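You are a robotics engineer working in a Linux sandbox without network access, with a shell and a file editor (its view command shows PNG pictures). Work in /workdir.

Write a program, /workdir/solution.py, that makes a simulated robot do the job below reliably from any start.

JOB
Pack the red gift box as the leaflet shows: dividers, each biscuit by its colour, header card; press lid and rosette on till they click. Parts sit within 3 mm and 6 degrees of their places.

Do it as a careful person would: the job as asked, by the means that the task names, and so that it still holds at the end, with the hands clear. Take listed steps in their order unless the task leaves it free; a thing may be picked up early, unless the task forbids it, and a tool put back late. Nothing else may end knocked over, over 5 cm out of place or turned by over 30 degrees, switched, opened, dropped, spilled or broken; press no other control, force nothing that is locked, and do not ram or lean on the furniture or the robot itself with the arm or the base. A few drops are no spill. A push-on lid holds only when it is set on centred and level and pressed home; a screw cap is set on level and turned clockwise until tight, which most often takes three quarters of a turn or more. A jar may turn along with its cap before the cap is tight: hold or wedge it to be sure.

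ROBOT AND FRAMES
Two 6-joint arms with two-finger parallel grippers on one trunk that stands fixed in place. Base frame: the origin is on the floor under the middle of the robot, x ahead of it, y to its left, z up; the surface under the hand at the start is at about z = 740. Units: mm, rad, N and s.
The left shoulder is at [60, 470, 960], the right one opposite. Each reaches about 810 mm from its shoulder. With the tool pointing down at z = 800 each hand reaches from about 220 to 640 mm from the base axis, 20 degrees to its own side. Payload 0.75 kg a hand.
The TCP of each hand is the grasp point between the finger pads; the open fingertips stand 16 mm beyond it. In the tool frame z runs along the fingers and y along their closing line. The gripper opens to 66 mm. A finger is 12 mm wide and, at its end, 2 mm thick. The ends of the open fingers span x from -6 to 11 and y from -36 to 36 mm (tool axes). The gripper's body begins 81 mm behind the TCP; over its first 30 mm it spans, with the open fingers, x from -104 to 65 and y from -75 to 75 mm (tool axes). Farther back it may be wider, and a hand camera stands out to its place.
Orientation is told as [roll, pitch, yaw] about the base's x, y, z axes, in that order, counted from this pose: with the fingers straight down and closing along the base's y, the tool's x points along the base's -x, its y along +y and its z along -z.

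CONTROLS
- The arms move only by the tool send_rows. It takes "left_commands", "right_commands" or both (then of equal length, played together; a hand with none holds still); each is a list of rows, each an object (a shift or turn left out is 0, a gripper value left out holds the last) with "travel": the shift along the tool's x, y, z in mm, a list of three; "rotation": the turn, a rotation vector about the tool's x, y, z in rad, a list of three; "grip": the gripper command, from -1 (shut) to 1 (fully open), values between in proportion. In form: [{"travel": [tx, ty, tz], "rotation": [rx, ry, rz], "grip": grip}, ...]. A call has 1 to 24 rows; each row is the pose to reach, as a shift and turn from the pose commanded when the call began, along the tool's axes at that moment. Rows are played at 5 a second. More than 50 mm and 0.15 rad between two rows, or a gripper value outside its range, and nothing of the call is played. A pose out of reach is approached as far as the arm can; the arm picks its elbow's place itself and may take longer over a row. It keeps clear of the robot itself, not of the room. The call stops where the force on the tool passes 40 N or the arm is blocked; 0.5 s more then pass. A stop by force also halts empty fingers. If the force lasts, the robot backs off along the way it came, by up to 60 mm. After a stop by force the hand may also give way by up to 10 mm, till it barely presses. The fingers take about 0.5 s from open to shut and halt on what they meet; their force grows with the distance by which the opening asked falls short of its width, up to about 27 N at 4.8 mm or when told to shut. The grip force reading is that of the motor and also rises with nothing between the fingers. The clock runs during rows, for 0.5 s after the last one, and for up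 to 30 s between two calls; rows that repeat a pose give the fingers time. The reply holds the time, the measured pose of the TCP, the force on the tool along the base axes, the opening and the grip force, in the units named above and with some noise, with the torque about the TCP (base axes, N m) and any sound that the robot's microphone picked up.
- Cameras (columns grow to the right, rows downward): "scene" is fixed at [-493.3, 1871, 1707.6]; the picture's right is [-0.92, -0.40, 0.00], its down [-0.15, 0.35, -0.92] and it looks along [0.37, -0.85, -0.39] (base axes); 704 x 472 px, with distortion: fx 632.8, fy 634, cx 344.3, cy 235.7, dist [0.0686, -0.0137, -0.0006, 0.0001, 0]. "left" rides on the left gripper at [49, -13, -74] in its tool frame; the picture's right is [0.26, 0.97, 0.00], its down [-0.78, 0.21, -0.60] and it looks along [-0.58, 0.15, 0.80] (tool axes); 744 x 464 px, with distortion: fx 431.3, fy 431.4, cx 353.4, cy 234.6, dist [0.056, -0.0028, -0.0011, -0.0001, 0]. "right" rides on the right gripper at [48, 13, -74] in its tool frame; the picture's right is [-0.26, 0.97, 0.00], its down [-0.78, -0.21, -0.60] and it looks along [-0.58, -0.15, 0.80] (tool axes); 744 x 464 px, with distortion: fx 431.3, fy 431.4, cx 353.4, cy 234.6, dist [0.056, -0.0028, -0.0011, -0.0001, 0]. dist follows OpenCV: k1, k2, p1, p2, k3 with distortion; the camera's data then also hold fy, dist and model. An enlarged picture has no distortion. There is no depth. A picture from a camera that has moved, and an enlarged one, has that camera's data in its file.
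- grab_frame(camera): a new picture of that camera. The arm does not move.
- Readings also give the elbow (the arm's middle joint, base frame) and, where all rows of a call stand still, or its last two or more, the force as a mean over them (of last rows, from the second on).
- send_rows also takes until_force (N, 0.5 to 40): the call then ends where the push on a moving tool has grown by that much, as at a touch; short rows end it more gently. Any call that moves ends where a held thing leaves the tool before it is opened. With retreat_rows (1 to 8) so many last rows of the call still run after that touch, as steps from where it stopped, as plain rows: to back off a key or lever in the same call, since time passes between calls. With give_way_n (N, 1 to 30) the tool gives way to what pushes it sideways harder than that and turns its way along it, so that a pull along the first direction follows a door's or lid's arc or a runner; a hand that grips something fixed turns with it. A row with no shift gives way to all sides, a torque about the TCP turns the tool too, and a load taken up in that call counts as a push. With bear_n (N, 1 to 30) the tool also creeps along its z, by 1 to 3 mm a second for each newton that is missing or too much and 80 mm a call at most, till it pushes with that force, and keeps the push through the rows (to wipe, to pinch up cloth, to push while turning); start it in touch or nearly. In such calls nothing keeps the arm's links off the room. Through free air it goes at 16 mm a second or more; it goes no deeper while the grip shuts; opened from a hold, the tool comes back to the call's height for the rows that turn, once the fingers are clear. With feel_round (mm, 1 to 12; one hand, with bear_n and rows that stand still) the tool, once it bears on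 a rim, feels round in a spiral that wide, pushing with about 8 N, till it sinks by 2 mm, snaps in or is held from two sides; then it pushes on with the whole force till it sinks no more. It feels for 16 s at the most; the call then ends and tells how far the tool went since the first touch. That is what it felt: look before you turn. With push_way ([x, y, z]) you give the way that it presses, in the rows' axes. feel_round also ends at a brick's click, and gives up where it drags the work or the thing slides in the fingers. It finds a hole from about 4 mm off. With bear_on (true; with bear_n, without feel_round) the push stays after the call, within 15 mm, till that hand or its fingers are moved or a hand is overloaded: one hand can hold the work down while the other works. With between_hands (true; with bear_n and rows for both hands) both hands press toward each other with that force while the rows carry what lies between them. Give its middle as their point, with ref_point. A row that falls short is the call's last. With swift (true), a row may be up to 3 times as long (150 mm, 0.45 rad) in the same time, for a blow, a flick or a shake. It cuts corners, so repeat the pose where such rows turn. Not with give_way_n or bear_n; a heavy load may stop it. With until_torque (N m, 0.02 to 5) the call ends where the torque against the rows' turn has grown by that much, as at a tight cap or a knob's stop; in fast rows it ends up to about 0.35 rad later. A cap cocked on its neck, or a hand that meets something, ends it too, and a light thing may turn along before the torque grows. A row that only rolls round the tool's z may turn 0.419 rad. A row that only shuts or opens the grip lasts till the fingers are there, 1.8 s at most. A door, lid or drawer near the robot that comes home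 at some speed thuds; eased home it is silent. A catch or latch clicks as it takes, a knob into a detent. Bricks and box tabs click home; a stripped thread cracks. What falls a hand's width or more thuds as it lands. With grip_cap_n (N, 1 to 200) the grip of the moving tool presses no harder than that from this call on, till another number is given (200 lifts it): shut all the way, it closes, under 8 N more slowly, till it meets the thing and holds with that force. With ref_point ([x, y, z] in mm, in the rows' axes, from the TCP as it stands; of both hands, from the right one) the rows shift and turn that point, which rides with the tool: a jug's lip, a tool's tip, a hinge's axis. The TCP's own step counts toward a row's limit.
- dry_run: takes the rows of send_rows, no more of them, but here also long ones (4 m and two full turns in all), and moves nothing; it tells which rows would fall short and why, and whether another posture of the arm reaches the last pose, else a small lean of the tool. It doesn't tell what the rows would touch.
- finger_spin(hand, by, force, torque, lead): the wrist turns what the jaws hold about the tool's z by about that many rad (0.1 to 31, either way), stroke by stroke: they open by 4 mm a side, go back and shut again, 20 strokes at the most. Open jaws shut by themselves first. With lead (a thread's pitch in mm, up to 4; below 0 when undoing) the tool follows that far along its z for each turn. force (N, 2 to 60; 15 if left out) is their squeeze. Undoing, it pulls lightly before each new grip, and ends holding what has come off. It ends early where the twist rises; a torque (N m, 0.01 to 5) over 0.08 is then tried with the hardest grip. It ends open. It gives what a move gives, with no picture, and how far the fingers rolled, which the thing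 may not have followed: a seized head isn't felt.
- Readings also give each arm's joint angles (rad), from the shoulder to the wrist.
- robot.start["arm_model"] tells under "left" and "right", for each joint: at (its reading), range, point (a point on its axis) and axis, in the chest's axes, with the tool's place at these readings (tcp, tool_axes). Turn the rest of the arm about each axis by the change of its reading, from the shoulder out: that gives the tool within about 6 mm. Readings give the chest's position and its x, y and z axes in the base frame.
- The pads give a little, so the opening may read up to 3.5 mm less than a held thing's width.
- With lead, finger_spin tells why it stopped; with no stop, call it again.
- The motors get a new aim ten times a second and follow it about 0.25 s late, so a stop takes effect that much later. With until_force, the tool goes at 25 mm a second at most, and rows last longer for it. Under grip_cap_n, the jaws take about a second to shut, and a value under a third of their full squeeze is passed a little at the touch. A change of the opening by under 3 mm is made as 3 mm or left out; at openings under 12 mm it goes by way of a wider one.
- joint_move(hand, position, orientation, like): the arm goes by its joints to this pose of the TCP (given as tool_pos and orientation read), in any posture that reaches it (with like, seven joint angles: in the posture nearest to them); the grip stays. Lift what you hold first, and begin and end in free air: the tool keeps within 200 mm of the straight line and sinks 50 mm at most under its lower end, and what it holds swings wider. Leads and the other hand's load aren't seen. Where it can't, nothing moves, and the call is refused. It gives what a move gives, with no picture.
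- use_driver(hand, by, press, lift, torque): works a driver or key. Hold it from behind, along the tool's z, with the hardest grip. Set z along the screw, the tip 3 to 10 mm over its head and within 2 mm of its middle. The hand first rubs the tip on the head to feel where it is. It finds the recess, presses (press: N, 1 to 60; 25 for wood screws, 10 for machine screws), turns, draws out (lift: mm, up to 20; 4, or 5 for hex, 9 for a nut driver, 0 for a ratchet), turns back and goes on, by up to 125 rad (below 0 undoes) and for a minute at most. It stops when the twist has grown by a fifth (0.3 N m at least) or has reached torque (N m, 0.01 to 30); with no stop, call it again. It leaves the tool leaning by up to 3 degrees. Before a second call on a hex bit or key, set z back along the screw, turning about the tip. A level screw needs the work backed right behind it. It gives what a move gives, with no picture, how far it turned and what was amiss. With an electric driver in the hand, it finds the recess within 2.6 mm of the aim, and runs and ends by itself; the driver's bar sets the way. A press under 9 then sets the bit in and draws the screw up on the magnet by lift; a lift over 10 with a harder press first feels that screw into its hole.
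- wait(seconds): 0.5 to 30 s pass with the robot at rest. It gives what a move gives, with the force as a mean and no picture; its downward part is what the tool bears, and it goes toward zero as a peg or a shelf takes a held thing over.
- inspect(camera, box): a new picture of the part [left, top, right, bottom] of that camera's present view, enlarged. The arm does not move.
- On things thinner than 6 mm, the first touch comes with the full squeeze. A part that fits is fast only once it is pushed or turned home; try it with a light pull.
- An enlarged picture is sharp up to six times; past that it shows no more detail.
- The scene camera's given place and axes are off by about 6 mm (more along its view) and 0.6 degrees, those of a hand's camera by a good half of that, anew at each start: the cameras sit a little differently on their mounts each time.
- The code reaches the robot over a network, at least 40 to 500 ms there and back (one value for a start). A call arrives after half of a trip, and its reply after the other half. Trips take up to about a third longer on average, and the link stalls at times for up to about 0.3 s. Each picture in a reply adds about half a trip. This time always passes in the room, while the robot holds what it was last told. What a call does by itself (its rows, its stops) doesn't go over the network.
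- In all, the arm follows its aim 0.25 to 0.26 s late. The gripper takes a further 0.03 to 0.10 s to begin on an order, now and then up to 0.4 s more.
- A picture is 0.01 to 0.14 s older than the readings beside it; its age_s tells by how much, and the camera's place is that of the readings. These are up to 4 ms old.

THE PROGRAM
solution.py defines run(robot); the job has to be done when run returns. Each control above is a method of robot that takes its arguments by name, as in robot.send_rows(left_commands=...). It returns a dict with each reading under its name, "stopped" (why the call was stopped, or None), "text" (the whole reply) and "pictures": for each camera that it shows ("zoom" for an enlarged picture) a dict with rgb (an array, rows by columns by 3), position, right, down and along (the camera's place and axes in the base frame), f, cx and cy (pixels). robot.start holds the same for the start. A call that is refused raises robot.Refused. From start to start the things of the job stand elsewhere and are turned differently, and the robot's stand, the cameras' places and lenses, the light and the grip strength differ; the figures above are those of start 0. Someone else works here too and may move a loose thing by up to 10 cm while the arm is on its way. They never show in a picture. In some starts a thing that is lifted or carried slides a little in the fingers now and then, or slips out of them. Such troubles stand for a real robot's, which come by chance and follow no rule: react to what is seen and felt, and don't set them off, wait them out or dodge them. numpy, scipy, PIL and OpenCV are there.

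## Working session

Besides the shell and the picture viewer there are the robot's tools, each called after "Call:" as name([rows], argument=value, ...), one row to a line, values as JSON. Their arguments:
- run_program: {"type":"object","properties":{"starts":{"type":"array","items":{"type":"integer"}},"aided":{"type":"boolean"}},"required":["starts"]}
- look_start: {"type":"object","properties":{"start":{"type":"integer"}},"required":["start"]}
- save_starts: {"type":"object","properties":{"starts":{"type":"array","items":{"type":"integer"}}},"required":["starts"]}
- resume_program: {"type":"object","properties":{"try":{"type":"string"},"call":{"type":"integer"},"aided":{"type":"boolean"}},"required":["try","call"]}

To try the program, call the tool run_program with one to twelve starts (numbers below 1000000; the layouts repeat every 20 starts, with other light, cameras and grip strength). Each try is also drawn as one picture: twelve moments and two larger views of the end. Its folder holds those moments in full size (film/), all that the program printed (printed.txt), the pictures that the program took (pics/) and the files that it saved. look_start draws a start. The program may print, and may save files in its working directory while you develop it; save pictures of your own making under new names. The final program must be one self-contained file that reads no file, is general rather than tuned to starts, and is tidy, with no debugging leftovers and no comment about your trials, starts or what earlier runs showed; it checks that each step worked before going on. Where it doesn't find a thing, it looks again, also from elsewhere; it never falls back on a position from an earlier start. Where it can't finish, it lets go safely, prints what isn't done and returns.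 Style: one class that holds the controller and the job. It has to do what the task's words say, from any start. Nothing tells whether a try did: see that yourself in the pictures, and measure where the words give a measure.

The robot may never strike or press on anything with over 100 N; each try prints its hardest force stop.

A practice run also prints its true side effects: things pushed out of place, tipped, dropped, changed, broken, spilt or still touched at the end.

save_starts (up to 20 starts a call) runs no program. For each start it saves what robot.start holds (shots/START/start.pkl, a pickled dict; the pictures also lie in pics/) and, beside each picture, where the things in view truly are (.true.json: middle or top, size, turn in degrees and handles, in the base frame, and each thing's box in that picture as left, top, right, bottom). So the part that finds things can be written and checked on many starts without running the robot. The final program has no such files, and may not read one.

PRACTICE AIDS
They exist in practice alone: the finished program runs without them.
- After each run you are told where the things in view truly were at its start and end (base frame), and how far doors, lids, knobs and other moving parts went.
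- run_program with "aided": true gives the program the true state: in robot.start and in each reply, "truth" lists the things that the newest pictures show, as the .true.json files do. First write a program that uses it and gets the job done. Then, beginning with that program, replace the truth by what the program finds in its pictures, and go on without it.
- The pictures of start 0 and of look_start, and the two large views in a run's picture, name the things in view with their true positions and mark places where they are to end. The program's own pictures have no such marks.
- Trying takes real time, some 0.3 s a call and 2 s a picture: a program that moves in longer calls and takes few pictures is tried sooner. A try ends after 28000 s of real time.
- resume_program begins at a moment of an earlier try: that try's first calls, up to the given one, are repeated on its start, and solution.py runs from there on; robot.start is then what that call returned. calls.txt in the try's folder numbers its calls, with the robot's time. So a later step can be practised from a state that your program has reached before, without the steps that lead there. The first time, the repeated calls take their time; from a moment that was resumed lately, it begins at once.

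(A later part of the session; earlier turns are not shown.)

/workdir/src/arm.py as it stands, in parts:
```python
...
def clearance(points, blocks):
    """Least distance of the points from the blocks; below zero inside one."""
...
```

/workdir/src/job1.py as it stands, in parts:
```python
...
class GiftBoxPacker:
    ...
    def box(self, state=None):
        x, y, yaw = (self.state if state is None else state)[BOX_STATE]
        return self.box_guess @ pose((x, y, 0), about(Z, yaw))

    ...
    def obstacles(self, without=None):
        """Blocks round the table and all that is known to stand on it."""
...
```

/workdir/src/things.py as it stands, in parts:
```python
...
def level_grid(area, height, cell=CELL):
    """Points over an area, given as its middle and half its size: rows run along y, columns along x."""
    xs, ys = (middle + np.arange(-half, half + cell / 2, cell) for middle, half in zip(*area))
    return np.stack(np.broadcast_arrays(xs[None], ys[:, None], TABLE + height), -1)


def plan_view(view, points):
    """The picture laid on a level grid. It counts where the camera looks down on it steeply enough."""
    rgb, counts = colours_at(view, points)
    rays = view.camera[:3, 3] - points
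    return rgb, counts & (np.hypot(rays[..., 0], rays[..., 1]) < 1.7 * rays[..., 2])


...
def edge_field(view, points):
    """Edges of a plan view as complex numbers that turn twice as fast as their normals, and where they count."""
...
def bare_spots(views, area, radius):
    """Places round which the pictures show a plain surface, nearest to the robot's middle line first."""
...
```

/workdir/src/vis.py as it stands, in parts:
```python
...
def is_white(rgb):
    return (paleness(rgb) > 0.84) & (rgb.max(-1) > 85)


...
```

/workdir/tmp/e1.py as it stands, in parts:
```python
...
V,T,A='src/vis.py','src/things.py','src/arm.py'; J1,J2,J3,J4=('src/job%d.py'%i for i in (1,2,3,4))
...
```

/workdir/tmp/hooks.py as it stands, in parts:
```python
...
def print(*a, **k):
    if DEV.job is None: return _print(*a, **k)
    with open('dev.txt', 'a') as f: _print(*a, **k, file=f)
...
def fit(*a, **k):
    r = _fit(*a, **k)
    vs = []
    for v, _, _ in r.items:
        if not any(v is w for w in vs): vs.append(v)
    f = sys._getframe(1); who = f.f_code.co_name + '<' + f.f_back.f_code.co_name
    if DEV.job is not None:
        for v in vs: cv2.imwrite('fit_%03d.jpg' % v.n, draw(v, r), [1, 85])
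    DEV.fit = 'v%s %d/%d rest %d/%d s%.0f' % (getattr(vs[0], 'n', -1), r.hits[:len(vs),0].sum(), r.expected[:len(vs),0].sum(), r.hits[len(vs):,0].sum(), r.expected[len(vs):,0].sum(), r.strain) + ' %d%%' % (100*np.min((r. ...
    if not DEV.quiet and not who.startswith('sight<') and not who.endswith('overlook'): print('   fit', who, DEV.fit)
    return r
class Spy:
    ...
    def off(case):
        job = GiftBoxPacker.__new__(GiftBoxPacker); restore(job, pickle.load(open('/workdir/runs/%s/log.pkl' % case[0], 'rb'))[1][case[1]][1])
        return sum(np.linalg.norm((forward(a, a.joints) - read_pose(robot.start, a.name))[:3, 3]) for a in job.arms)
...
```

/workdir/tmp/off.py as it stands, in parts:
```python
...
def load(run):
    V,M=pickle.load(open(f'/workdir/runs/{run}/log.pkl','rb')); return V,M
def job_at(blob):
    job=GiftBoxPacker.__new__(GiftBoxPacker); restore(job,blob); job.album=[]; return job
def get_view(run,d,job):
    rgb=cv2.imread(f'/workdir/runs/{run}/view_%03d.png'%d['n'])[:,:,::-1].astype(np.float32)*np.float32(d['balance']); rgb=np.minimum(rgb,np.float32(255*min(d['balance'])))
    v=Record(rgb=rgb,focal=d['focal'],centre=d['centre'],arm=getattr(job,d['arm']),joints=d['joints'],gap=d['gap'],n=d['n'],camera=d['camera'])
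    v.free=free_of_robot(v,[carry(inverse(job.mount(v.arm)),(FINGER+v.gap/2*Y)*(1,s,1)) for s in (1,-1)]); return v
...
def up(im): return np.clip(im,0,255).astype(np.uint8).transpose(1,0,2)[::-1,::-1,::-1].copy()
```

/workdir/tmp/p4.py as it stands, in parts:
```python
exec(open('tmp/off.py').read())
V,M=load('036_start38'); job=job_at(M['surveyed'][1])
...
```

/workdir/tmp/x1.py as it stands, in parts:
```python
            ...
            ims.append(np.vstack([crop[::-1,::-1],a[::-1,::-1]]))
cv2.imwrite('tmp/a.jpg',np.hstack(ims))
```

```bash
cd /workdir; cat > tmp/p5.py <<'E'
exec(open('tmp/off.py').read())
run='036_start46'; V,M=load(run); n=[d['n'] for d in V if d['who']=='overlook' and d['n']>135][0]; print(n,[ (d['n'],d['who'],d['arm']) for d in V[n-1:n+4]])
job=job_at(V[n+1]['state']); views=[get_view(run,V[k],job) for k in (n,n+1)]
depth=job.box()[0,3]-125; area=((depth+30,0),(130,220))
spots=bare_spots(views,area,27.5); blocks=job.obstacles()[1:]
print([(s[:2].round(),round(clearance(s[None],blocks)),round(clearance(s[None]+70*Z,blocks))) for s in spots])
pts=level_grid(((depth,0),(180,300)),2.0)
ims=[up(r*c[...,None]) for r,c in (plan_view(v,pts) for v in views)]
field, seen = (sum(layers) for layers in zip(*(edge_field(view, pts) for view in views)))
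plain = sum(is_white(rgb) & counts for rgb, counts in (plan_view(view, pts) for view in views)) > 0
ims.append(up(np.dstack([plain*255,(np.abs(field)<0.3*seen)*255,plain*0])))
cv2.imwrite('tmp/a.jpg',np.hstack(ims))
E
python tmp/p5.py
```

```text
142 [(141, 'watch', 'right'), (142, 'overlook', 'left'), (143, 'overlook', 'right'), (144, 'overlook', 'left'), (145, 'overlook', 'left')]
[]
```

View /workdir/tmp/a.jpg

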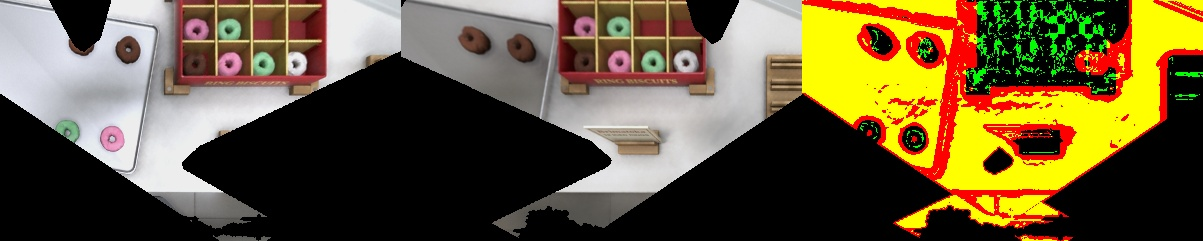

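```bash
cd /workdir && wc -l src/*.py && cat src/geo.py src/vis.py
```

```text
  127 src/arm.py
   83 src/geo.py
  427 src/job1.py
  121 src/job2.py
  399 src/job3.py
  123 src/job4.py
    4 src/job5.py
  340 src/things.py
  275 src/vis.py
 1899 total
import functools
import itertools
from types import SimpleNamespace as Record

import cv2
import numpy as np
from scipy.spatial.distance import cdist
from scipy.spatial.transform import Rotation

X, Y, Z = np.eye(3)
DOWN = np.diag([-1.0, 1.0, -1.0])


# ---------------------------------------------------------------- poses

def turn(vector):
    """Rotation matrix of a rotation vector."""
    return cv2.Rodrigues(np.asarray(vector, float))[0]


def about(axis, angle):
    return turn(np.multiply(axis, angle))


def turn_vector(matrix):
    return Rotation.from_matrix(matrix[:3, :3]).as_rotvec()


def pose(place=(0, 0, 0), axes=np.eye(3)):
    result = np.eye(4)
    result[:3, :3] = axes
    result[:3, 3] = place
    return result


def twist(six):
    """Pose made of a shift and a rotation vector."""
    return pose(six[:3], turn(six[3:6]))


def six_of(frame):
    return np.r_[frame[:3, 3], turn_vector(frame)]


def small_twist(frame):
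    return np.r_[frame[:3, 3], frame[2, 1], frame[0, 2], frame[1, 0]]


def inverse(frame):
    return pose(-frame[:3, 3] @ frame[:3, :3], frame[:3, :3].T)


def carry(frame, points):
    return np.asarray(points, float) @ frame[:3, :3].T + frame[:3, 3]


def unit(vectors):
    vectors = np.asarray(vectors, float)
    return vectors / np.maximum(np.linalg.norm(vectors, axis=-1, keepdims=True), 1e-9)


def shifted(frame, shift):
    return pose(frame[:3, 3] + shift, frame[:3, :3])


def blend(first, second, share):
    """The pose that lies this share of the way from the first to the second."""
    axes = turn(share * turn_vector(second[:3, :3] @ first[:3, :3].T)) @ first[:3, :3]
    return pose(first[:3, 3] + share * (second[:3, 3] - first[:3, 3]), axes)


def difference(frame, other):
    """Shift and turn, in base axes, that take the other pose to this one."""
    return np.r_[frame[:3, 3] - other[:3, 3], turn_vector(frame[:3, :3] @ other[:3, :3].T)]


def yaw_of(frame):
    return np.arctan2(frame[1, 0] - frame[0, 1], frame[0, 0] + frame[1, 1])


def hand_axes(yaw, tilt=0.0):
    """The fingers point down, then swing forward by the tilt, away from the hand's camera."""
    return about(Z, yaw) @ about(Y, -tilt) @ DOWN
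# ---------------------------------------------------------------- pictures

def make_view(picture, balance=(1.0, 1.0, 1.0), fingers=()):
    """A picture without distortion, with its camera's data. Each finger is a set of points in the camera's frame."""
    rgb = np.minimum(np.asarray(picture["rgb"], np.float32) * np.float32(balance), np.float32(255 * min(balance)))
    focal, centre = float(picture["f"]), np.array([picture["cx"], picture["cy"]], float)
    if "dist" in picture:
        given = np.array([[focal, 0, centre[0]], [0, picture["fy"], centre[1]], [0, 0, 1]])
        wanted = np.array([[focal, 0, centre[0]], [0, focal, centre[1]], [0, 0, 1]])
        rgb = cv2.undistort(rgb, given, np.asarray(picture["dist"], float), None, wanted)
    axes = Rotation.from_matrix(np.column_stack([picture[k] for k in ("right", "down", "along")]))
    view = Record(rgb=rgb, focal=focal, centre=centre, read=pose(picture["position"], axes.as_matrix()))
    view.free = free_of_robot(view, fingers)
    return view


def free_of_robot(view, fingers):
    """One where the picture shows neither its margin, nor a finger, nor a large dark patch that reaches in; else zero."""
    hidden = np.zeros(view.rgb.shape[:2], np.uint8)
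    for points in fingers:
        cv2.fillConvexPoly(hidden, cv2.convexHull(project(view, points).astype(np.int32)), 1)
    hidden = grow(hidden, 9)
    _, labels, stats, _ = cv2.connectedComponentsWithStats((is_robot(view.rgb) & ~hidden).astype(np.uint8))
    reaching = np.setdiff1d(np.r_[labels[[0, -1]].ravel(), labels[:, [0, -1]].ravel()], 0)
    patches = np.isin(labels, reaching[stats[reaching, cv2.CC_STAT_AREA] > 1000])
    return np.pad(~(hidden | grow(patches, 5))[2:-2, 2:-2], 2).astype(np.float32)


def grow(mask, size):
    return cv2.dilate(mask.astype(np.uint8), np.ones((size, size), np.uint8)) > 0


def white_balance(rgb):
    """Gains that make the table, the commonest light and pale surface, grey."""
    top = rgb.max(-1)
    pale = rgb[(top > 110) & (top < 248) & (rgb.min(-1) > 0.65 * top)]
    return np.median(pale.mean(1, keepdims=True) / pale, 0) if len(pale) > 2000 else np.ones(3)


def project(view, points):
    """Pixels of points that are given in the camera's frame."""
    return view.centre + view.focal * points[..., :2] / np.maximum(points[..., 2:], 1.0)


def sample(image, pixels):
    pixels = np.asarray(pixels, np.float32)
    if not pixels.size:
        return np.zeros(pixels.shape[:2] + image.shape[2:], np.float32)
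    return cv2.remap(image, pixels[..., 0], pixels[..., 1], cv2.INTER_LINEAR, borderMode=cv2.BORDER_CONSTANT)


def redness(rgb):
    return (rgb[..., 0] - np.maximum(rgb[..., 1], rgb[..., 2])) / (rgb[..., 0] + 25.0)


def yellowness(rgb):
    return (rgb[..., 1] - rgb[..., 2]) / (rgb[..., 1] + 25.0)


def paleness(rgb):
    return rgb.min(-1) / (rgb.max(-1) + 1.0)


def is_robot(rgb):
    top = rgb.max(-1)
    return (top < 85) & (top - rgb.min(-1) < 0.3 * top + 12)


def is_red(rgb):
    return (redness(rgb) > 0.36) & (yellowness(rgb) < 0.15)


def is_yellow(rgb):
    return (yellowness(rgb) > np.maximum(0.19, 0.12 + 1.1 * redness(rgb))) & (redness(rgb) > -0.03)


def is_wood(rgb):
    return (redness(rgb) > 0.1) & (redness(rgb) < 0.26) & (yellowness(rgb) > 0.16) & (yellowness(rgb) < 0.45)


def is_cream(rgb):
    return (yellowness(rgb) > 0.04) & (paleness(rgb) > 0.62)


def is_pink(rgb):
    return (yellowness(rgb) < -0.11) & (rgb[..., 0] > 1.12 * rgb[..., 1] + 5) & (redness(rgb) < 0.33)


def is_green(rgb):
    return rgb[..., 1] > 1.1 * np.maximum(rgb[..., 0], rgb[..., 2]) + 4


def is_brown(rgb):
    return (redness(rgb) > 0.19) & (redness(rgb) < 0.42) & (yellowness(rgb) > 0.04) & (yellowness(rgb) < 0.26)


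def is_white(rgb):
    return (paleness(rgb) > 0.84) & (rgb.max(-1) > 85)


def red_edge(inside, outside):
    return (redness(inside) > 0.25) & (yellowness(inside) < 0.15) & (redness(inside) > redness(outside) + 0.2) \
        & (outside[..., 1] > inside[..., 1] + 15) & ~is_robot(outside) & ~is_yellow(outside)


def yellow_edge(inside, outside):
    """Near the box, yellow takes on some of its red."""
    return (yellowness(inside) > np.maximum(0.19, yellowness(outside) + 0.09)) & ~is_robot(outside)


def pure_yellow_edge(inside, outside):
    return yellow_edge(inside, outside) & is_yellow(inside)


def ink_edge(inside, outside):
    return (redness(inside) > redness(outside) + 0.08) & (redness(outside) < 0.2) & (yellowness(outside) > 0.03)


def clear_edge(inside, outside):
    return (inside.sum(-1) < outside.sum(-1)) & ~is_robot(inside)


def icing_edge(test):
    return lambda inside, outside: test(inside) & ~is_robot(outside) & ~test(outside)


def white_edge(inside, outside):
    """In the box, white takes on some of its colours."""
    tinted = (paleness(inside) > 0.6) & (paleness(inside) > paleness(outside) + 0.2)
    return (is_white(inside) | tinted) & ~is_robot(inside) & ~is_robot(outside)


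def dark_edge(inside, outside):
    return is_robot(inside) & (outside.sum(-1) > 1.5 * inside.sum(-1) + 40)


# ---------------------------------------------------------------- outlines

def line(start, end, outward, test, bevel=0.0, spacing=3.0):
    """Points on a straight edge, with its direction, its outer side and the test of its colours."""
    start, end = np.asarray(start, float), np.asarray(end, float)
    count = max(2, int(np.linalg.norm(end - start) / spacing))
    points = start + np.outer((np.arange(count) + 0.5) / count, end - start)
    return Record(points=points, along=np.tile(unit(end - start), (count, 1)),
                  outward=np.tile(np.asarray(outward, float), (count, 1)), test=test, bevel=bevel, rough=0.0)


def circle(count):
    angles = np.linspace(0, 2 * np.pi, count, endpoint=False)
    return np.column_stack([np.cos(angles), np.sin(angles), np.zeros(count)])


def turned(eye, rings, test, rough=0.0):
    """Silhouette of a body that is round about z, give or take rough mm. Each ring has a radius, a height and a rounding."""
    edges, rings = [], np.array(rings, float)
    for outward in np.split(circle(72), 8):
        wide, deep = rings[:, :1] - outward @ eye, eye[2] - rings[:, 1:2]
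        radius, height, bevel = rings[np.argmax(np.arctan2(wide, deep) + rings[:, 2:] / np.hypot(wide, deep), 0)].T
        edges.append(Record(points=radius[:, None] * outward + np.outer(height, Z), along=np.cross(Z, outward),
                            outward=outward, test=test, bevel=bevel.mean(), rough=rough))
    return edges


def thin(edge, keep):
    edge.points, edge.along, edge.outward = edge.points[keep], edge.along[keep], edge.outward[keep]


def prism(eye, corners, axis, low, high, test, bevel=0.0, spacing=3.0, trim=0.0, ends=(True, True)):
    """Silhouette of a polygon, counter-clockwise about the axis, that is drawn out along that axis."""
    corners = np.asarray(corners, float)
    following = np.roll(corners, -1, 0)
    normals = unit(np.cross(following - corners, axis))
    facing = np.sum(normals * (eye - corners), 1) > 0
    edges = []
    for i, (start, end, normal) in enumerate(zip(corners, following, normals)):
        cut = unit(end - start) * trim
        for level, sign, wanted in ((low, -1, ends[0]), (high, 1, ends[1])):
            if wanted and (sign * (eye @ axis - level) > 0) != facing[i]:
                edges.append(line(start + cut + level * axis, end - cut + level * axis,
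                                  normal + sign * axis, test, bevel, spacing))
        if facing[i] != facing[i - 1] and high - low > 10:
            edges.append(line(start + (low + trim) * axis, start + (high - trim) * axis,
                              normal + normals[i - 1], test, bevel, spacing))
    return edges


def rectangle(half_x, half_y, middle_x=0.0):
    return [(middle_x + sx * half_x, sy * half_y, 0) for sx, sy in ((1, -1), (1, 1), (-1, 1), (-1, -1))]


# ---------------------------------------------------------------- fitting outlines to pictures

def find_edges(view, edges, placed, reach):
    """Looks across each expected edge point, up to reach mm, for a step between the right colours."""
    points, along, outward = (np.vstack([getattr(e, key) for e in edges]) for key in ("points", "along", "outward"))
    group = np.concatenate([np.full(len(e.points), i) for i, e in enumerate(edges)])
    bevel, rough = np.array([(e.bevel, e.rough) for e in edges])[group].T
    seen = carry(placed, points)
    scale = view.focal / max(np.median(np.r_[seen[:, 2], placed[2, 3]]), 60.0)
    width = float(np.clip(scale * max(reach, 2.5 * rough.max(initial=0)), 2.0, 70.0))
    pixels = project(view, seen)
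    tangent = unit(project(view, carry(placed, points + 0.1 * along)) - pixels)
    normal = tangent[:, ::-1] * (1, -1)
    normal *= np.sign(np.sum(normal * (project(view, carry(placed, points + 0.1 * outward)) - pixels), 1))[:, None]
    pixels = pixels + normal * (bevel * view.focal / np.maximum(seen[:, 2], 1.0))[:, None]
    size = np.array(view.rgb.shape[1::-1])
    shown = (seen[:, 2] > 25) & np.all((pixels > 4) & (pixels < size - 5), 1)
    margin = 5
    steps = np.arange(-2 * int(np.ceil(width)) - margin, 2 * int(np.ceil(width)) + margin + 1) * 0.5
    across = np.clip(pixels, -100, 2000)[:, None] + steps[None, :, None] * normal[:, None]
    profile = sum(sample(view.rgb, across + k * tangent[:, None]) for k in (-1.5, -0.5, 0.5, 1.5)) / 4
    slope = np.linalg.norm(profile[:, 4:] + profile[:, 3:-1] - profile[:, 1:-3] - profile[:, :-4], axis=2) / 2
    before, here, after = (slope[:, margin - 2 + k:slope.shape[1] - margin + 2 + k] for k in (-1, 0, 1))
    inside, outside = profile[:, :-2 * margin], profile[:, 2 * margin:]
    near_inside = profile[:, 2:-2 * margin + 2]
    good = (here >= before) & (here > after) & (here > 5) & shown[:, None]
    good &= np.all((across > 1) & (across < size - 2), 2)[:, 2 * margin:]
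    for test in {e.test for e in edges}:
        rows = np.isin(group, [i for i, e in enumerate(edges) if e.test is test])
        good[rows] &= test(inside[rows], outside[rows]) | test(near_inside[rows], outside[rows])
    offsets = steps[margin:-margin]
    score = np.where(good, here / (1 + (offsets / width) ** 2), 0)
    best = score.argmax(1)
    rows = np.flatnonzero(score.max(1) > 0)
    a, b, c = (s[rows, best[rows]] for s in (before, here, after))
    offset = offsets[best[rows]] + 0.25 * (a - c) / np.minimum(a - 2 * b + c, -1e-6)
    facing = np.column_stack([np.ones(len(points)), np.minimum(outward ** 2, 1)])
    return Record(points=points[rows], normal=normal[rows], bevel=bevel[rows], group=group[rows], width=width,
                  pixels=pixels[rows] + offset[:, None] * normal[rows], rough=scale * rough[rows],
                  facing=facing[rows], expected=(shown & ~is_robot(outside[:, len(offsets) // 2])) @ facing)


def misses(view, match, placed):
    """By how many pixels the edges that were found lie outside the outline, and how that changes with its pose."""
    seen = carry(placed, match.points)
    error = np.sum((match.pixels - project(view, seen)) * match.normal, 1) - match.bevel * view.focal / seen[:, 2]
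    depth = np.sum(match.normal * seen[:, :2], 1) + match.bevel
    slope = np.column_stack([-match.normal, depth / seen[:, 2]]) * view.focal / seen[:, 2:]
    return error, np.hstack([slope, np.cross(seen, slope)])


def fit(layout, mean, doubt, reaches, start=None):
    """Finds the unknowns that lay outlines on pictures.

    layout(unknowns) lists (view, outline, the outline's pose in that camera's frame). The unknowns are
    expected about the mean with the covariance doubt; reaches are the search widths in mm, round by round.
    For each outline the result counts the points expected and hit: all of them, and those that face x, y and z.
    """
    root, count = np.linalg.cholesky(doubt), len(mean)
    state = np.zeros(count) if start is None else np.linalg.solve(root, start - mean)
    information, items = np.eye(count), layout(mean + root @ state)
    for index, reach in enumerate(reaches):
        if index == 0 or reach > 4:
            nearby = [layout(mean + root @ (state + step)) for step in 1e-3 * np.eye(count)]
            motions = [np.column_stack([small_twist(near[i][2] @ inverse(placed)) / 1e-3 for near in nearby])
                       for i, (_, _, placed) in enumerate(items)]
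        matches = [find_edges(view, outline(inverse(placed)[:3, 3]), placed, reach) for view, outline, placed in items]
        for share in (0.6, 0.3, 0.15):
            information, pull = np.eye(count), state.copy()
            for (view, _, placed), match, motion in zip(items, matches, motions):
                error, slope = misses(view, match, placed)
                scale = np.maximum(max(share * match.width, 0.6), 2 * match.rough)
                crowd = 1 + np.bincount(match.group)[match.group] / 4.0
                weight = 1 / (1 + (error / scale) ** 2) ** 2 / (crowd * np.maximum(0.25, 0.3 * scale) ** 2)
                slope = slope @ motion
                information += slope.T @ (slope * weight[:, None])
                pull += slope.T @ (weight * error)
            state = state - np.linalg.solve(information, pull)
            items = layout(mean + root @ state)
    errors = [misses(view, match, placed)[0] for (view, _, placed), match in zip(items, matches)]
    hits = np.array([(np.abs(error) < max(1.2, 0.4 * match.width) + match.rough) @ match.facing
                     for error, match in zip(errors, matches)])
    return Record(values=mean + root @ state, doubt=root @ np.linalg.solve(information, root.T), items=items,
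                  matches=matches, errors=errors, hits=hits, expected=np.array([m.expected for m in matches]),
                  strain=float(state @ state))
```

```bash
cd /workdir && cat src/things.py
```

```text
# ---------------------------------------------------------------- the things

TABLE = 740.0
TABLE_TOP = (490.0, 0.0), (290.0, 620.0)
WORKPLACE = 238.0, 600.0
CELL = 1.5
GLANCING = 0.6
LEAFLET = Record(half_width=210.0, length=300.0, lean=0.525)
ICINGS = {"brown": is_brown, "pink": is_pink, "green": is_green, "white": is_white}
ICING_EDGES = {colour: white_edge if test is is_white else icing_edge(test) for colour, test in ICINGS.items()}
CARD_FRAME = 33.65, 31.7
KNOB = 16.5
BISCUIT_RINGS = [(12.4, 2.5, 5.8), (11.5, -1.4, 6.7)]
ROSETTE_RINGS = [(18.3, 0.0, 3.4), (12.0, 7.0, 3.4), (9.0, -10.0, 3.4)]
FINGER = np.array([(-1, 0, 16), (8, 0, 16), (-1, 2, 16), (9, 2, 16), (-25, 6, -48), (-25, 26, -48), (21, 28, -45), (18, 8, -45)])
BOX = Record(half=(74.1, 98.2), height=36.5, wall=3.0, floor=4.0, pitch=48.0, pocket=87.3, pocket_top=20.5)


def finger_outline(gap):
    """Edges of both fingers in the tool's frame."""
    def outline(eye):
        edges = []
        for side in (1, -1):
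            def at(x, y, z):
                return x, side * (gap / 2 + y), z
            if side * eye[1] < gap / 2 - 4:
                edges.append(line(at(-1.98, 0.13, 14), at(-19.40, 4.98, -34), -X, dark_edge, spacing=2.0))
                edges.append(line(at(0, -0.07, 16), at(7, -0.07, 16), Z, dark_edge, spacing=1.0))
            edges.append(line(at(9.07, 2.59, 14), at(14.64, 14.86, -14), X, dark_edge, spacing=1.5))
        return edges
    return outline


def box_outline(eye):
    """The box's silhouette, without the pocket and without the foot of a wall that is seen at a glancing angle."""
    half_x, half_y = BOX.half
    edges = prism(eye, rectangle(half_x - 1, half_y - 1), Z, 1.5, BOX.height - 1, red_edge, bevel=1.0, trim=3.0)
    for edge in edges:
        points, rays = edge.points, eye - edge.points
        outward = np.sum(rays * edge.outward * (1, 1, 0), 1)
        thin(edge, ((points[:, 0] < half_x - 3) | (np.abs(points[:, 1]) > 44))
             & ((points[:, 2] > 2) | (outward > GLANCING * rays[:, 2])))
    return edges


def divider_outline(thing, eye):
    """In the wooden rack only the upper part shows; in the box, or from the divider's own plane, only the top."""
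    _, length, height = thing.kind.half
    corners = [(0, length, -height), (0, length, height), (0, -length, height), (0, -length, -height)]
    test = yellow_edge if thing.packed or thing.lodged or thing.arm else pure_yellow_edge
    edges = prism(eye, corners, X, -1.2, 1.2, test, spacing=2.5, trim=2.0)
    edgewise = abs(eye[0]) < 0.25 * np.linalg.norm(eye)
    lowest = height - 1 if thing.packed or thing.lodged or edgewise else -height - 1 if thing.arm else -8
    for edge in edges:
        thin(edge, edge.points[:, 2] > lowest)
    return edges


def card_outline(thing, eye):
    """Both edges of the frame that is printed on the face in view; in its stand or pocket, only the upper part."""
    face = np.sign(eye[0])
    corners = [np.array((face, y * CARD_FRAME[0], z * CARD_FRAME[1])) for y, z in ((1, -1), (1, 1), (-1, 1), (-1, -1))]
    edges, lowest = [], -35 if thing.arm and not thing.lodged else -14
    for start, end in zip(corners, corners[1:] + corners[:1]):
        way = unit(end - start)
        for outward in (np.cross(way, X), np.cross(X, way)):
            edges.append(line(start + 2 * way + 0.5 * outward, end - 2 * way + 0.5 * outward, outward, ink_edge, spacing=2.0))
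    for edge in edges:
        thin(edge, (edge.points[:, 2] > lowest) & (abs(eye[0]) > 0.25 * np.linalg.norm(eye)))
    return edges


def biscuit_outline(thing, eye):
    """In the box, the lower half is lost in shadow."""
    return turned(eye, BISCUIT_RINGS[:1 if thing.packed else 2], ICING_EDGES[thing.colour], 0.8)


def lid_outline(thing, eye):
    rim = prism(eye, rectangle(*thing.kind.half[:2]), Z, -thing.kind.rest, 0.0, clear_edge, spacing=4.0, trim=6.0)
    return rim + turned(eye, [(8.0, 1.0, 1.0), (8.0, KNOB - 1.3, 1.0)], red_edge)


def rosette_outline(thing, eye):
    return turned(eye, ROSETTE_RINGS, yellow_edge, 0.8)


# ---------------------------------------------------------------- maps of the table

def colours_at(view, points):
    """The colours that a picture shows at these points, and where they count."""
    seen = carry(inverse(view.camera), points)
    pixels = np.clip(project(view, seen), -100, 2000)
    return sample(view.rgb, pixels), (seen[..., 2] > 20) & (sample(view.free, pixels) > 0.99)


def level_grid(area, height, cell=CELL):
    """Points over an area, given as its middle and half its size: rows run along y, columns along x."""
    xs, ys = (middle + np.arange(-half, half + cell / 2, cell) for middle, half in zip(*area))
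    return np.stack(np.broadcast_arrays(xs[None], ys[:, None], TABLE + height), -1)


def plan_view(view, points):
    """The picture laid on a level grid. It counts where the camera looks down on it steeply enough."""
    rgb, counts = colours_at(view, points)
    rays = view.camera[:3, 3] - points
    return rgb, counts & (np.hypot(rays[..., 0], rays[..., 1]) < 1.7 * rays[..., 2])


def blobs(views, area, heights, test):
    """Patches that pass the test at all these heights in nearly all pictures: each one's pose, length and width."""
    mask = True
    for height in heights:
        points, votes, seen = level_grid(area, height), 0, 0
        for view in views:
            rgb, counts = plan_view(view, points)
            votes, seen = votes + (grow(test(rgb) & counts, 3) & counts), seen + counts
        mask = mask & (votes > 0.7 * seen)
    mask = cv2.morphologyEx(mask.astype(np.uint8), cv2.MORPH_CLOSE, np.ones((4, 4), np.uint8))
    for contour in cv2.findContours(mask, cv2.RETR_EXTERNAL, cv2.CHAIN_APPROX_SIMPLE)[0]:
        middle, size, angle = cv2.minAreaRect(contour)
        yaw = np.radians(angle - 90 * (size[0] > size[1]))
        place = points[0, 0] + CELL * np.r_[middle, 0] - (CELL / 2, CELL / 2, 0)
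        yield pose(place, about(Z, (yaw + np.pi / 2) % np.pi - np.pi / 2)), CELL * max(size), CELL * min(size)


def edge_field(view, points):
    """Edges of a plan view as complex numbers that turn twice as fast as their normals, and where they count."""
    rgb, counts = plan_view(view, points)
    smooth = cv2.GaussianBlur(np.log(rgb + 20), (0, 0), 0.8)
    slope = cv2.Sobel(smooth, -1, 1, 0) + 1j * cv2.Sobel(smooth, -1, 0, 1)
    counts = ~grow(~counts, 3)
    return counts * np.sum(slope ** 2, -1) / (np.sum(np.abs(slope) ** 2, -1) + 0.25 ** 2), counts


def bare_spots(views, area, radius):
    """Places round which the pictures show a plain surface, nearest to the robot's middle line first."""
    points = level_grid(area, 2.0)
    field, seen = (sum(layers) for layers in zip(*(edge_field(view, points) for view in views)))
    plain = sum(is_white(rgb) & counts for rgb, counts in (plan_view(view, points) for view in views)) > 0
    plain &= (seen > 0) & (np.abs(field) < 0.3 * seen)
    room = CELL * cv2.distanceTransform(np.pad(plain, 1).astype(np.uint8), cv2.DIST_L2, 5)[1:-1, 1:-1]
    return sorted(points[::8, ::8][room[::8, ::8] > radius], key=lambda point: point[0] + 1.5 * abs(point[1]))


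def spot_box(views):
    """Where a red rectangle of the box's size fits best: its pose, and how well it fits."""
    cell, evidence = 5.0, 0.0
    points = level_grid(TABLE_TOP, 25.0, cell)
    for view in views:
        rgb, counts = colours_at(view, points)
        evidence = evidence + counts * np.where(is_red(rgb), 1.0, -1.0)
    evidence = np.clip(evidence, -1, 1).astype(np.float32)
    grid = np.stack(np.meshgrid(*[np.arange(-30, 31) * cell] * 2), -1)
    best = (-np.inf, None)
    for yaw in np.radians(np.arange(-88, 90, 4)):
        beyond = np.max(np.abs(grid @ about(Z, yaw)[:2, :2]) - BOX.half, -1)
        kernel = np.select([beyond < 3, beyond < 25], [1.0, -0.5], 0.0).astype(np.float32)
        score = cv2.filter2D(np.maximum(evidence, 0), -1, kernel, borderType=cv2.BORDER_CONSTANT) \
            + cv2.filter2D(np.minimum(evidence, 0), -1, np.maximum(kernel, 0) / 2, borderType=cv2.BORDER_CONSTANT)
        at = np.unravel_index(score.argmax(), score.shape)
        best = max(best, (score[at] / np.sum(kernel > 0) - 0.02 * abs(yaw), pose((*points[at][:2], TABLE), about(Z, yaw))),
                   key=lambda entry: entry[0])
    return best[::-1]


def spot_leaflet(views, box):
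    """The leaflet's pose: that of the leaning plane behind the box on which the pictures agree about the print."""
    grid = np.stack(np.broadcast_arrays(0.0, np.arange(-400.0, 401, 5)[None], np.arange(15.0, 170, 5)[:, None]), -1)

    def inks(frame, points):
        shown = [colours_at(view, carry(frame, points)) for view in views]
        counts = np.array([counts for _, counts in shown])
        ink = np.array([np.clip(redness(rgb), 0, 0.3) for rgb, _ in shown])
        mean = np.sum(ink * counts, 0) / np.maximum(counts.sum(0), 1)
        return mean, np.sum(np.abs(ink - mean) * counts, 0) / np.maximum(counts.sum(0), 1)

    frames = [box @ pose((behind, 0, 0), about(Z, yaw) @ about(Y, LEAFLET.lean))
              for behind in np.arange(100, 200, 6) for yaw in np.radians(np.arange(-9, 10, 3))]
    frame = min(frames, key=lambda frame: inks(frame, grid[:, 55:-55])[1].mean())
    mean, spread = inks(frame, grid)
    printed = np.convolve(np.maximum(mean - 2 * spread, 0).sum(0), np.ones(int(2 * LEAFLET.half_width / 5) - 6), "same")
    return frame @ pose((0, np.mean(grid[0, printed > 0.99 * printed.max(), 1]), 0))


def spot_dividers(views, area, kind):
    for frame, length, width in blobs(views, area, (kind.rest + kind.half[2] - 3, kind.rest - 2), is_yellow):
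        if abs(length - 2 * kind.half[1]) < 22 and width < 28:
            yield frame, None


def spot_card(views, area, kind):
    """The card is found by its wooden stand and by the cream that rises over it."""
    cream = [frame[:2, 3] for frame, length, _ in blobs(views, area, (kind.rest - 8, kind.rest + 26), is_cream) if length > 40]
    for frame, length, width in blobs(views, area, [8.0], is_wood):
        if 44 < length < 80 and 10 < width < 42 and any(np.linalg.norm(place - frame[:2, 3]) < 25 for place in cream):
            yield frame, None


def spot_rosette(views, area, kind):
    for frame, length, width in blobs(views, area, [kind.rest], is_yellow):
        if 38 < width and length < 68:
            yield pose(frame[:3, 3]), None


def spot_lid(views, area, kind):
    """The lid is found by its knob; its yaw is that at which its rim lies on the most edges."""
    for frame, length, width in blobs(views, area, [kind.rest + 7], is_red):
        if 10 < width < 23 and length < 36:
            points = level_grid((frame[:2, 3], (132, 132)), kind.rest - 2)
            field, counts = (sum(layers) for layers in zip(*(edge_field(view, points) for view in views)))
            field = field / np.maximum(counts, 1)
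            rim = prism(1e4 * Z, rectangle(*kind.half[:2]), Z, 0, 0, None)
            on_rim, normals = (np.vstack([getattr(edge, key) for edge in rim]) @ (1, 1j, 0) for key in ("points", "outward"))

            def score(yaw):
                cells = np.outer((0.98, 1.0, 1.02), on_rim) * np.exp(1j * yaw) / CELL + len(points) // 2 * (1 + 1j)
                found = field[np.rint(cells.imag).astype(int), np.rint(cells.real).astype(int)]
                return np.mean(np.max(np.real(found * np.conj(normals * np.exp(1j * yaw)) ** 2), 0))

            yaw = max(np.radians(np.arange(-90, 90)), key=score)
            if score(yaw) > 0.1:
                yield pose(frame[:3, 3], about(Z, yaw)), None


def spot_biscuits(views, area, kind):
    """Biscuits are found by their round edges, outside and at the hole, and named by their icing."""
    points = level_grid(area, kind.rest + 1)
    steps = np.arange(-16, 17) * CELL
    offsets = steps[None] + 1j * steps[:, None]
    outer, inner = (np.exp(-((np.abs(offsets) - radius) / 2) ** 2) for radius in (18.8, 4.5))
    rims, double = 0.8 * outer / outer.sum() + 0.2 * inner / inner.sum(), np.exp(2j * np.angle(offsets))
    field, seen = (sum(layers) for layers in zip(*(edge_field(view, points) for view in views)))
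    field = field / np.maximum(seen, 1)
    kernels = [rims * double * (1 + np.cos(np.angle(double) - way)) for way in np.radians([0, 90, 180, 270])]
    score = np.min([sum(cv2.filter2D(np.array(part(field), float), -1, part(kernel)) for part in (np.real, np.imag))
                    for kernel in kernels], 0)
    peaks = (score == cv2.dilate(score, np.ones((31, 31)))) & (score > 0.3)
    icing = (11 * circle(48) + 5 * Z)[None]
    for place in points[peaks][np.argsort(-score[peaks])]:
        rgb = np.vstack([rgb[counts] for rgb, counts in (plan_view(view, place + icing) for view in views)])
        for colour, test in ICINGS.items():
            if len(rgb) and np.mean(test(rgb)) > 0.6:
                yield pose(place), colour


def spot_hole(views, place):
    """The middle of a biscuit that lies near this place, by the shade in its hole; or None."""
    points = level_grid((place[:2], (20, 20)), place[2] - TABLE + 6.5, 0.4)
    radius = np.linalg.norm(points[..., :2] - place[:2], axis=-1)
    hole, ring = radius < 5, np.abs(radius - 9.5) < 2.5
    scores = [cv2.filter2D(np.log(np.minimum(rgb[..., 1], np.median(rgb[ring, 1])) + 10), -1, ring / ring.sum() - hole / hole.sum())
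              for rgb, counts in (plan_view(view, points) for view in views) if counts[radius < 15].mean() > 0.95]
    score = np.mean(scores, 0) * (radius < 8) if scores else 0 * radius
    return np.r_[points[np.unravel_index(score.argmax(), score.shape)][:2], place[2]] if score.max() > 0.2 else None


# ---------------------------------------------------------------- kinds of parts

def grasps(height, offsets, tilts, yaws):
    """Poses of the fingertips in a part's frame, each with what speaks against it."""
    return [(pose((0, offset, height), hand_axes(yaw, tilt)), 3 * tilt ** 2 + (offset / 70) ** 2)
            for offset, tilt, yaw in itertools.product(offsets, tilts, yaws)]


HALF_TURNS = 0.0, np.pi
DIAGONALS = np.radians([45, 135, -45, -135])
ALL_ROUND = np.radians(np.arange(0, 360, 15))
TILTS = 0.0, 0.15, 0.3, 0.45, 0.6, 0.75

# A part's frame lies at its middle, z up, and a flat part's x is its normal; the lid's lies at the foot of its knob.
#   rest: height of that frame over the table where the part is laid out
#   loose, gripped, seated: doubt about its pose there, in the fingers and in its place
#   taken, set: turns about z that change nothing where it is taken and where it is set
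#   grasps, offer: how it is held to be set down, and to be handed to the other hand
#   width, opening, parting, squeeze: for the fingers
#   entry: height over its place at which it begins to enter
#   stages: for each stage of the way in, the height aimed at, the height to get under, and how it is rocked along x and y
#   astray: how far off it may be on that way
LONG = Record(name="long divider", half=(1.0, 95.0, 14.0), rest=22.0, outline=divider_outline, spot=spot_dividers,
              loose=(5, 1, 0.7, 0.004, 0.015, 0.03), gripped=(3, 0.15, 3, 0.002, 0.06, 0.002),
              seated=(0.6, 0.3, 3, 0.03, 0.03, 0.006), taken=HALF_TURNS, set=HALF_TURNS,
              grasps=grasps(-2.5, (24, -24, -62, -72), (-0.3, -0.15, *TILTS), [np.pi / 2]),
              offer=grasps(-2.5, [-80], [0.75], [np.pi / 2]),
              width=2.0, opening=13.0, parting=13.0, squeeze=200,
              entry=34.0, stages=((29, 31.3, 0, 0.6), (20, 23, 1.3, 0), (0, 10, 0, 0)), astray=(4, 5, 12, 0.12, 0.08, 0.03))
SHORT = Record(**{**vars(LONG), "name": "short divider", "half": (1.0, 70.5, 14.0),
                  "grasps": grasps(-2.5, (0, 4, -40, -45), (-0.3, -0.15, *TILTS), [np.pi / 2]),
                  "offer": grasps(-2.5, [-56], [0.75], [np.pi / 2])})
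BISCUIT = Record(name="biscuit", half=(18.5, 18.5, 8.0), rest=12.0, outline=biscuit_outline, spot=spot_biscuits,
                 loose=(6, 6, 0.3, 1e-3, 1e-3, 1e-3), gripped=(3, 0.3, 1.5, 1e-3, 1e-3, 1e-3),
                 seated=(3, 3, 0.1, 1e-3, 1e-3, 1e-3), taken=ALL_ROUND, set=DIAGONALS,
                 grasps=grasps(-1.0, [0], TILTS, [0]), width=37.0, opening=52.0, parting=42.0, squeeze=4, entry=34.0)
CARD = Record(name="card", half=(1.0, 37.0, 35.0), rest=43.0, outline=card_outline, spot=spot_card,
              loose=(8, 4, 0.7, 0.004, 0.04, 0.06), gripped=LONG.gripped,
              seated=(1.5, 1, 4, 0.03, 0.08, 0.01), taken=HALF_TURNS, set=HALF_TURNS,
              grasps=grasps(19.0, (0, -12, -22), (*TILTS, 0.9), [np.pi / 2]),
              width=2.0, opening=16.0, parting=16.0, squeeze=200,
              entry=17.0, stages=((9, 12.5, 1.3, 0.6), (0, 8, 0, 0)), astray=(3, 5, 8, 0.1, 0.08, 0.05))
LID = Record(name="lid", half=(77.5, 101.5, 9.0), rest=9.0, outline=lid_outline, spot=spot_lid,
             loose=(5, 5, 0.6, 0.003, 0.003, 0.03), gripped=(1.5, 0.4, 2, 0.02, 0.04, 0.02),
             seated=(0.7, 0.7, 1, 0.003, 0.003, 0.005), taken=HALF_TURNS, set=HALF_TURNS,
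             grasps=grasps(4.0, [0], TILTS, ALL_ROUND[:12]), width=18.0, opening=34.0, parting=34.0, squeeze=200,
             entry=9.0, stages=((-4, 5, 0, 0),), astray=(3.0, 3.0, 4.0, 0.03, 0.03, 0.03))
ROSETTE = Record(name="rosette", half=(22.0, 22.0, 13.0), rest=13.0, outline=rosette_outline, spot=spot_rosette,
                 loose=(6, 6, 0.6, 0.01, 0.01, 0.01), gripped=(3, 1.0, 2, 0.02, 0.06, 0.01),
                 seated=(1, 1, 3, 0.02, 0.02, 0.01), taken=ALL_ROUND, set=ALL_ROUND,
                 grasps=grasps(-4.0, [0], TILTS, [0]), width=43.0, opening=60.0, parting=56.0, squeeze=20,
                 entry=15.0, stages=((-1, 6, 0, 0),), astray=(3.0, 3.0, 8.0, 0.1, 0.1, np.pi))
DIVIDERS = LONG, SHORT
FLAT = LONG, SHORT, CARD
KINDS = LONG, SHORT, LID, ROSETTE, CARD, BISCUIT
BISCUIT_GAP = 35.0
BISCUIT_PLAY = 2.2
CARD_LEANS = 0.12, 0.24, 0.36
TOUCHES = grasps(0.0, [0], TILTS[:4], ALL_ROUND[::2])
MEETINGS = [pose((x, y, 110), about(Z, yaw)) for yaw in (0.75, 0.4, 0.0, -0.4) for x in (-135, -95) for y in (-30, 30)]

# The leaflet's rows of biscuits from near to far, each from left to right.
ROWS = ("brown", "pink", "green", "white"), ("pink", "green", "white", "brown"), ("green", "white", "brown", "pink")


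def leaned(place, angle):
    """The card's place in the box's frame, turned about the card's foot so that its top comes towards the box."""
    foot = carry(place, -CARD.half[2] * Z)
    return pose(foot) @ pose(axes=about(Y, -angle)) @ pose(-foot) @ place


def leaflet_steps():
    """The parts in the leaflet's order, each with its place in the box's frame."""
    def step(kind, x, y, z, yaw=0.0, colour=None):
        return Record(kind=kind, colour=colour, place=pose((x, y, z), about(Z, yaw)), thing=None)

    pitch, floor, lid = BOX.pitch, BOX.floor, BOX.height + 1
    return [*(step(LONG, side * pitch / 2, 0, floor + LONG.half[2]) for side in (1, -1)),
            *(step(SHORT, 0, side * pitch, floor + SHORT.half[2], np.pi / 2) for side in (1, 0, -1)),
            *(step(BISCUIT, (i - 1) * pitch, (1.5 - k) * pitch, floor + BISCUIT.half[2], colour=colour)
              for i, row in enumerate(ROWS) for k, colour in enumerate(row)),
            step(CARD, BOX.pocket, 0, floor + CARD.half[2]), step(LID, 0, 0, lid), step(ROSETTE, 0, 0, lid + KNOB - 1)]
```

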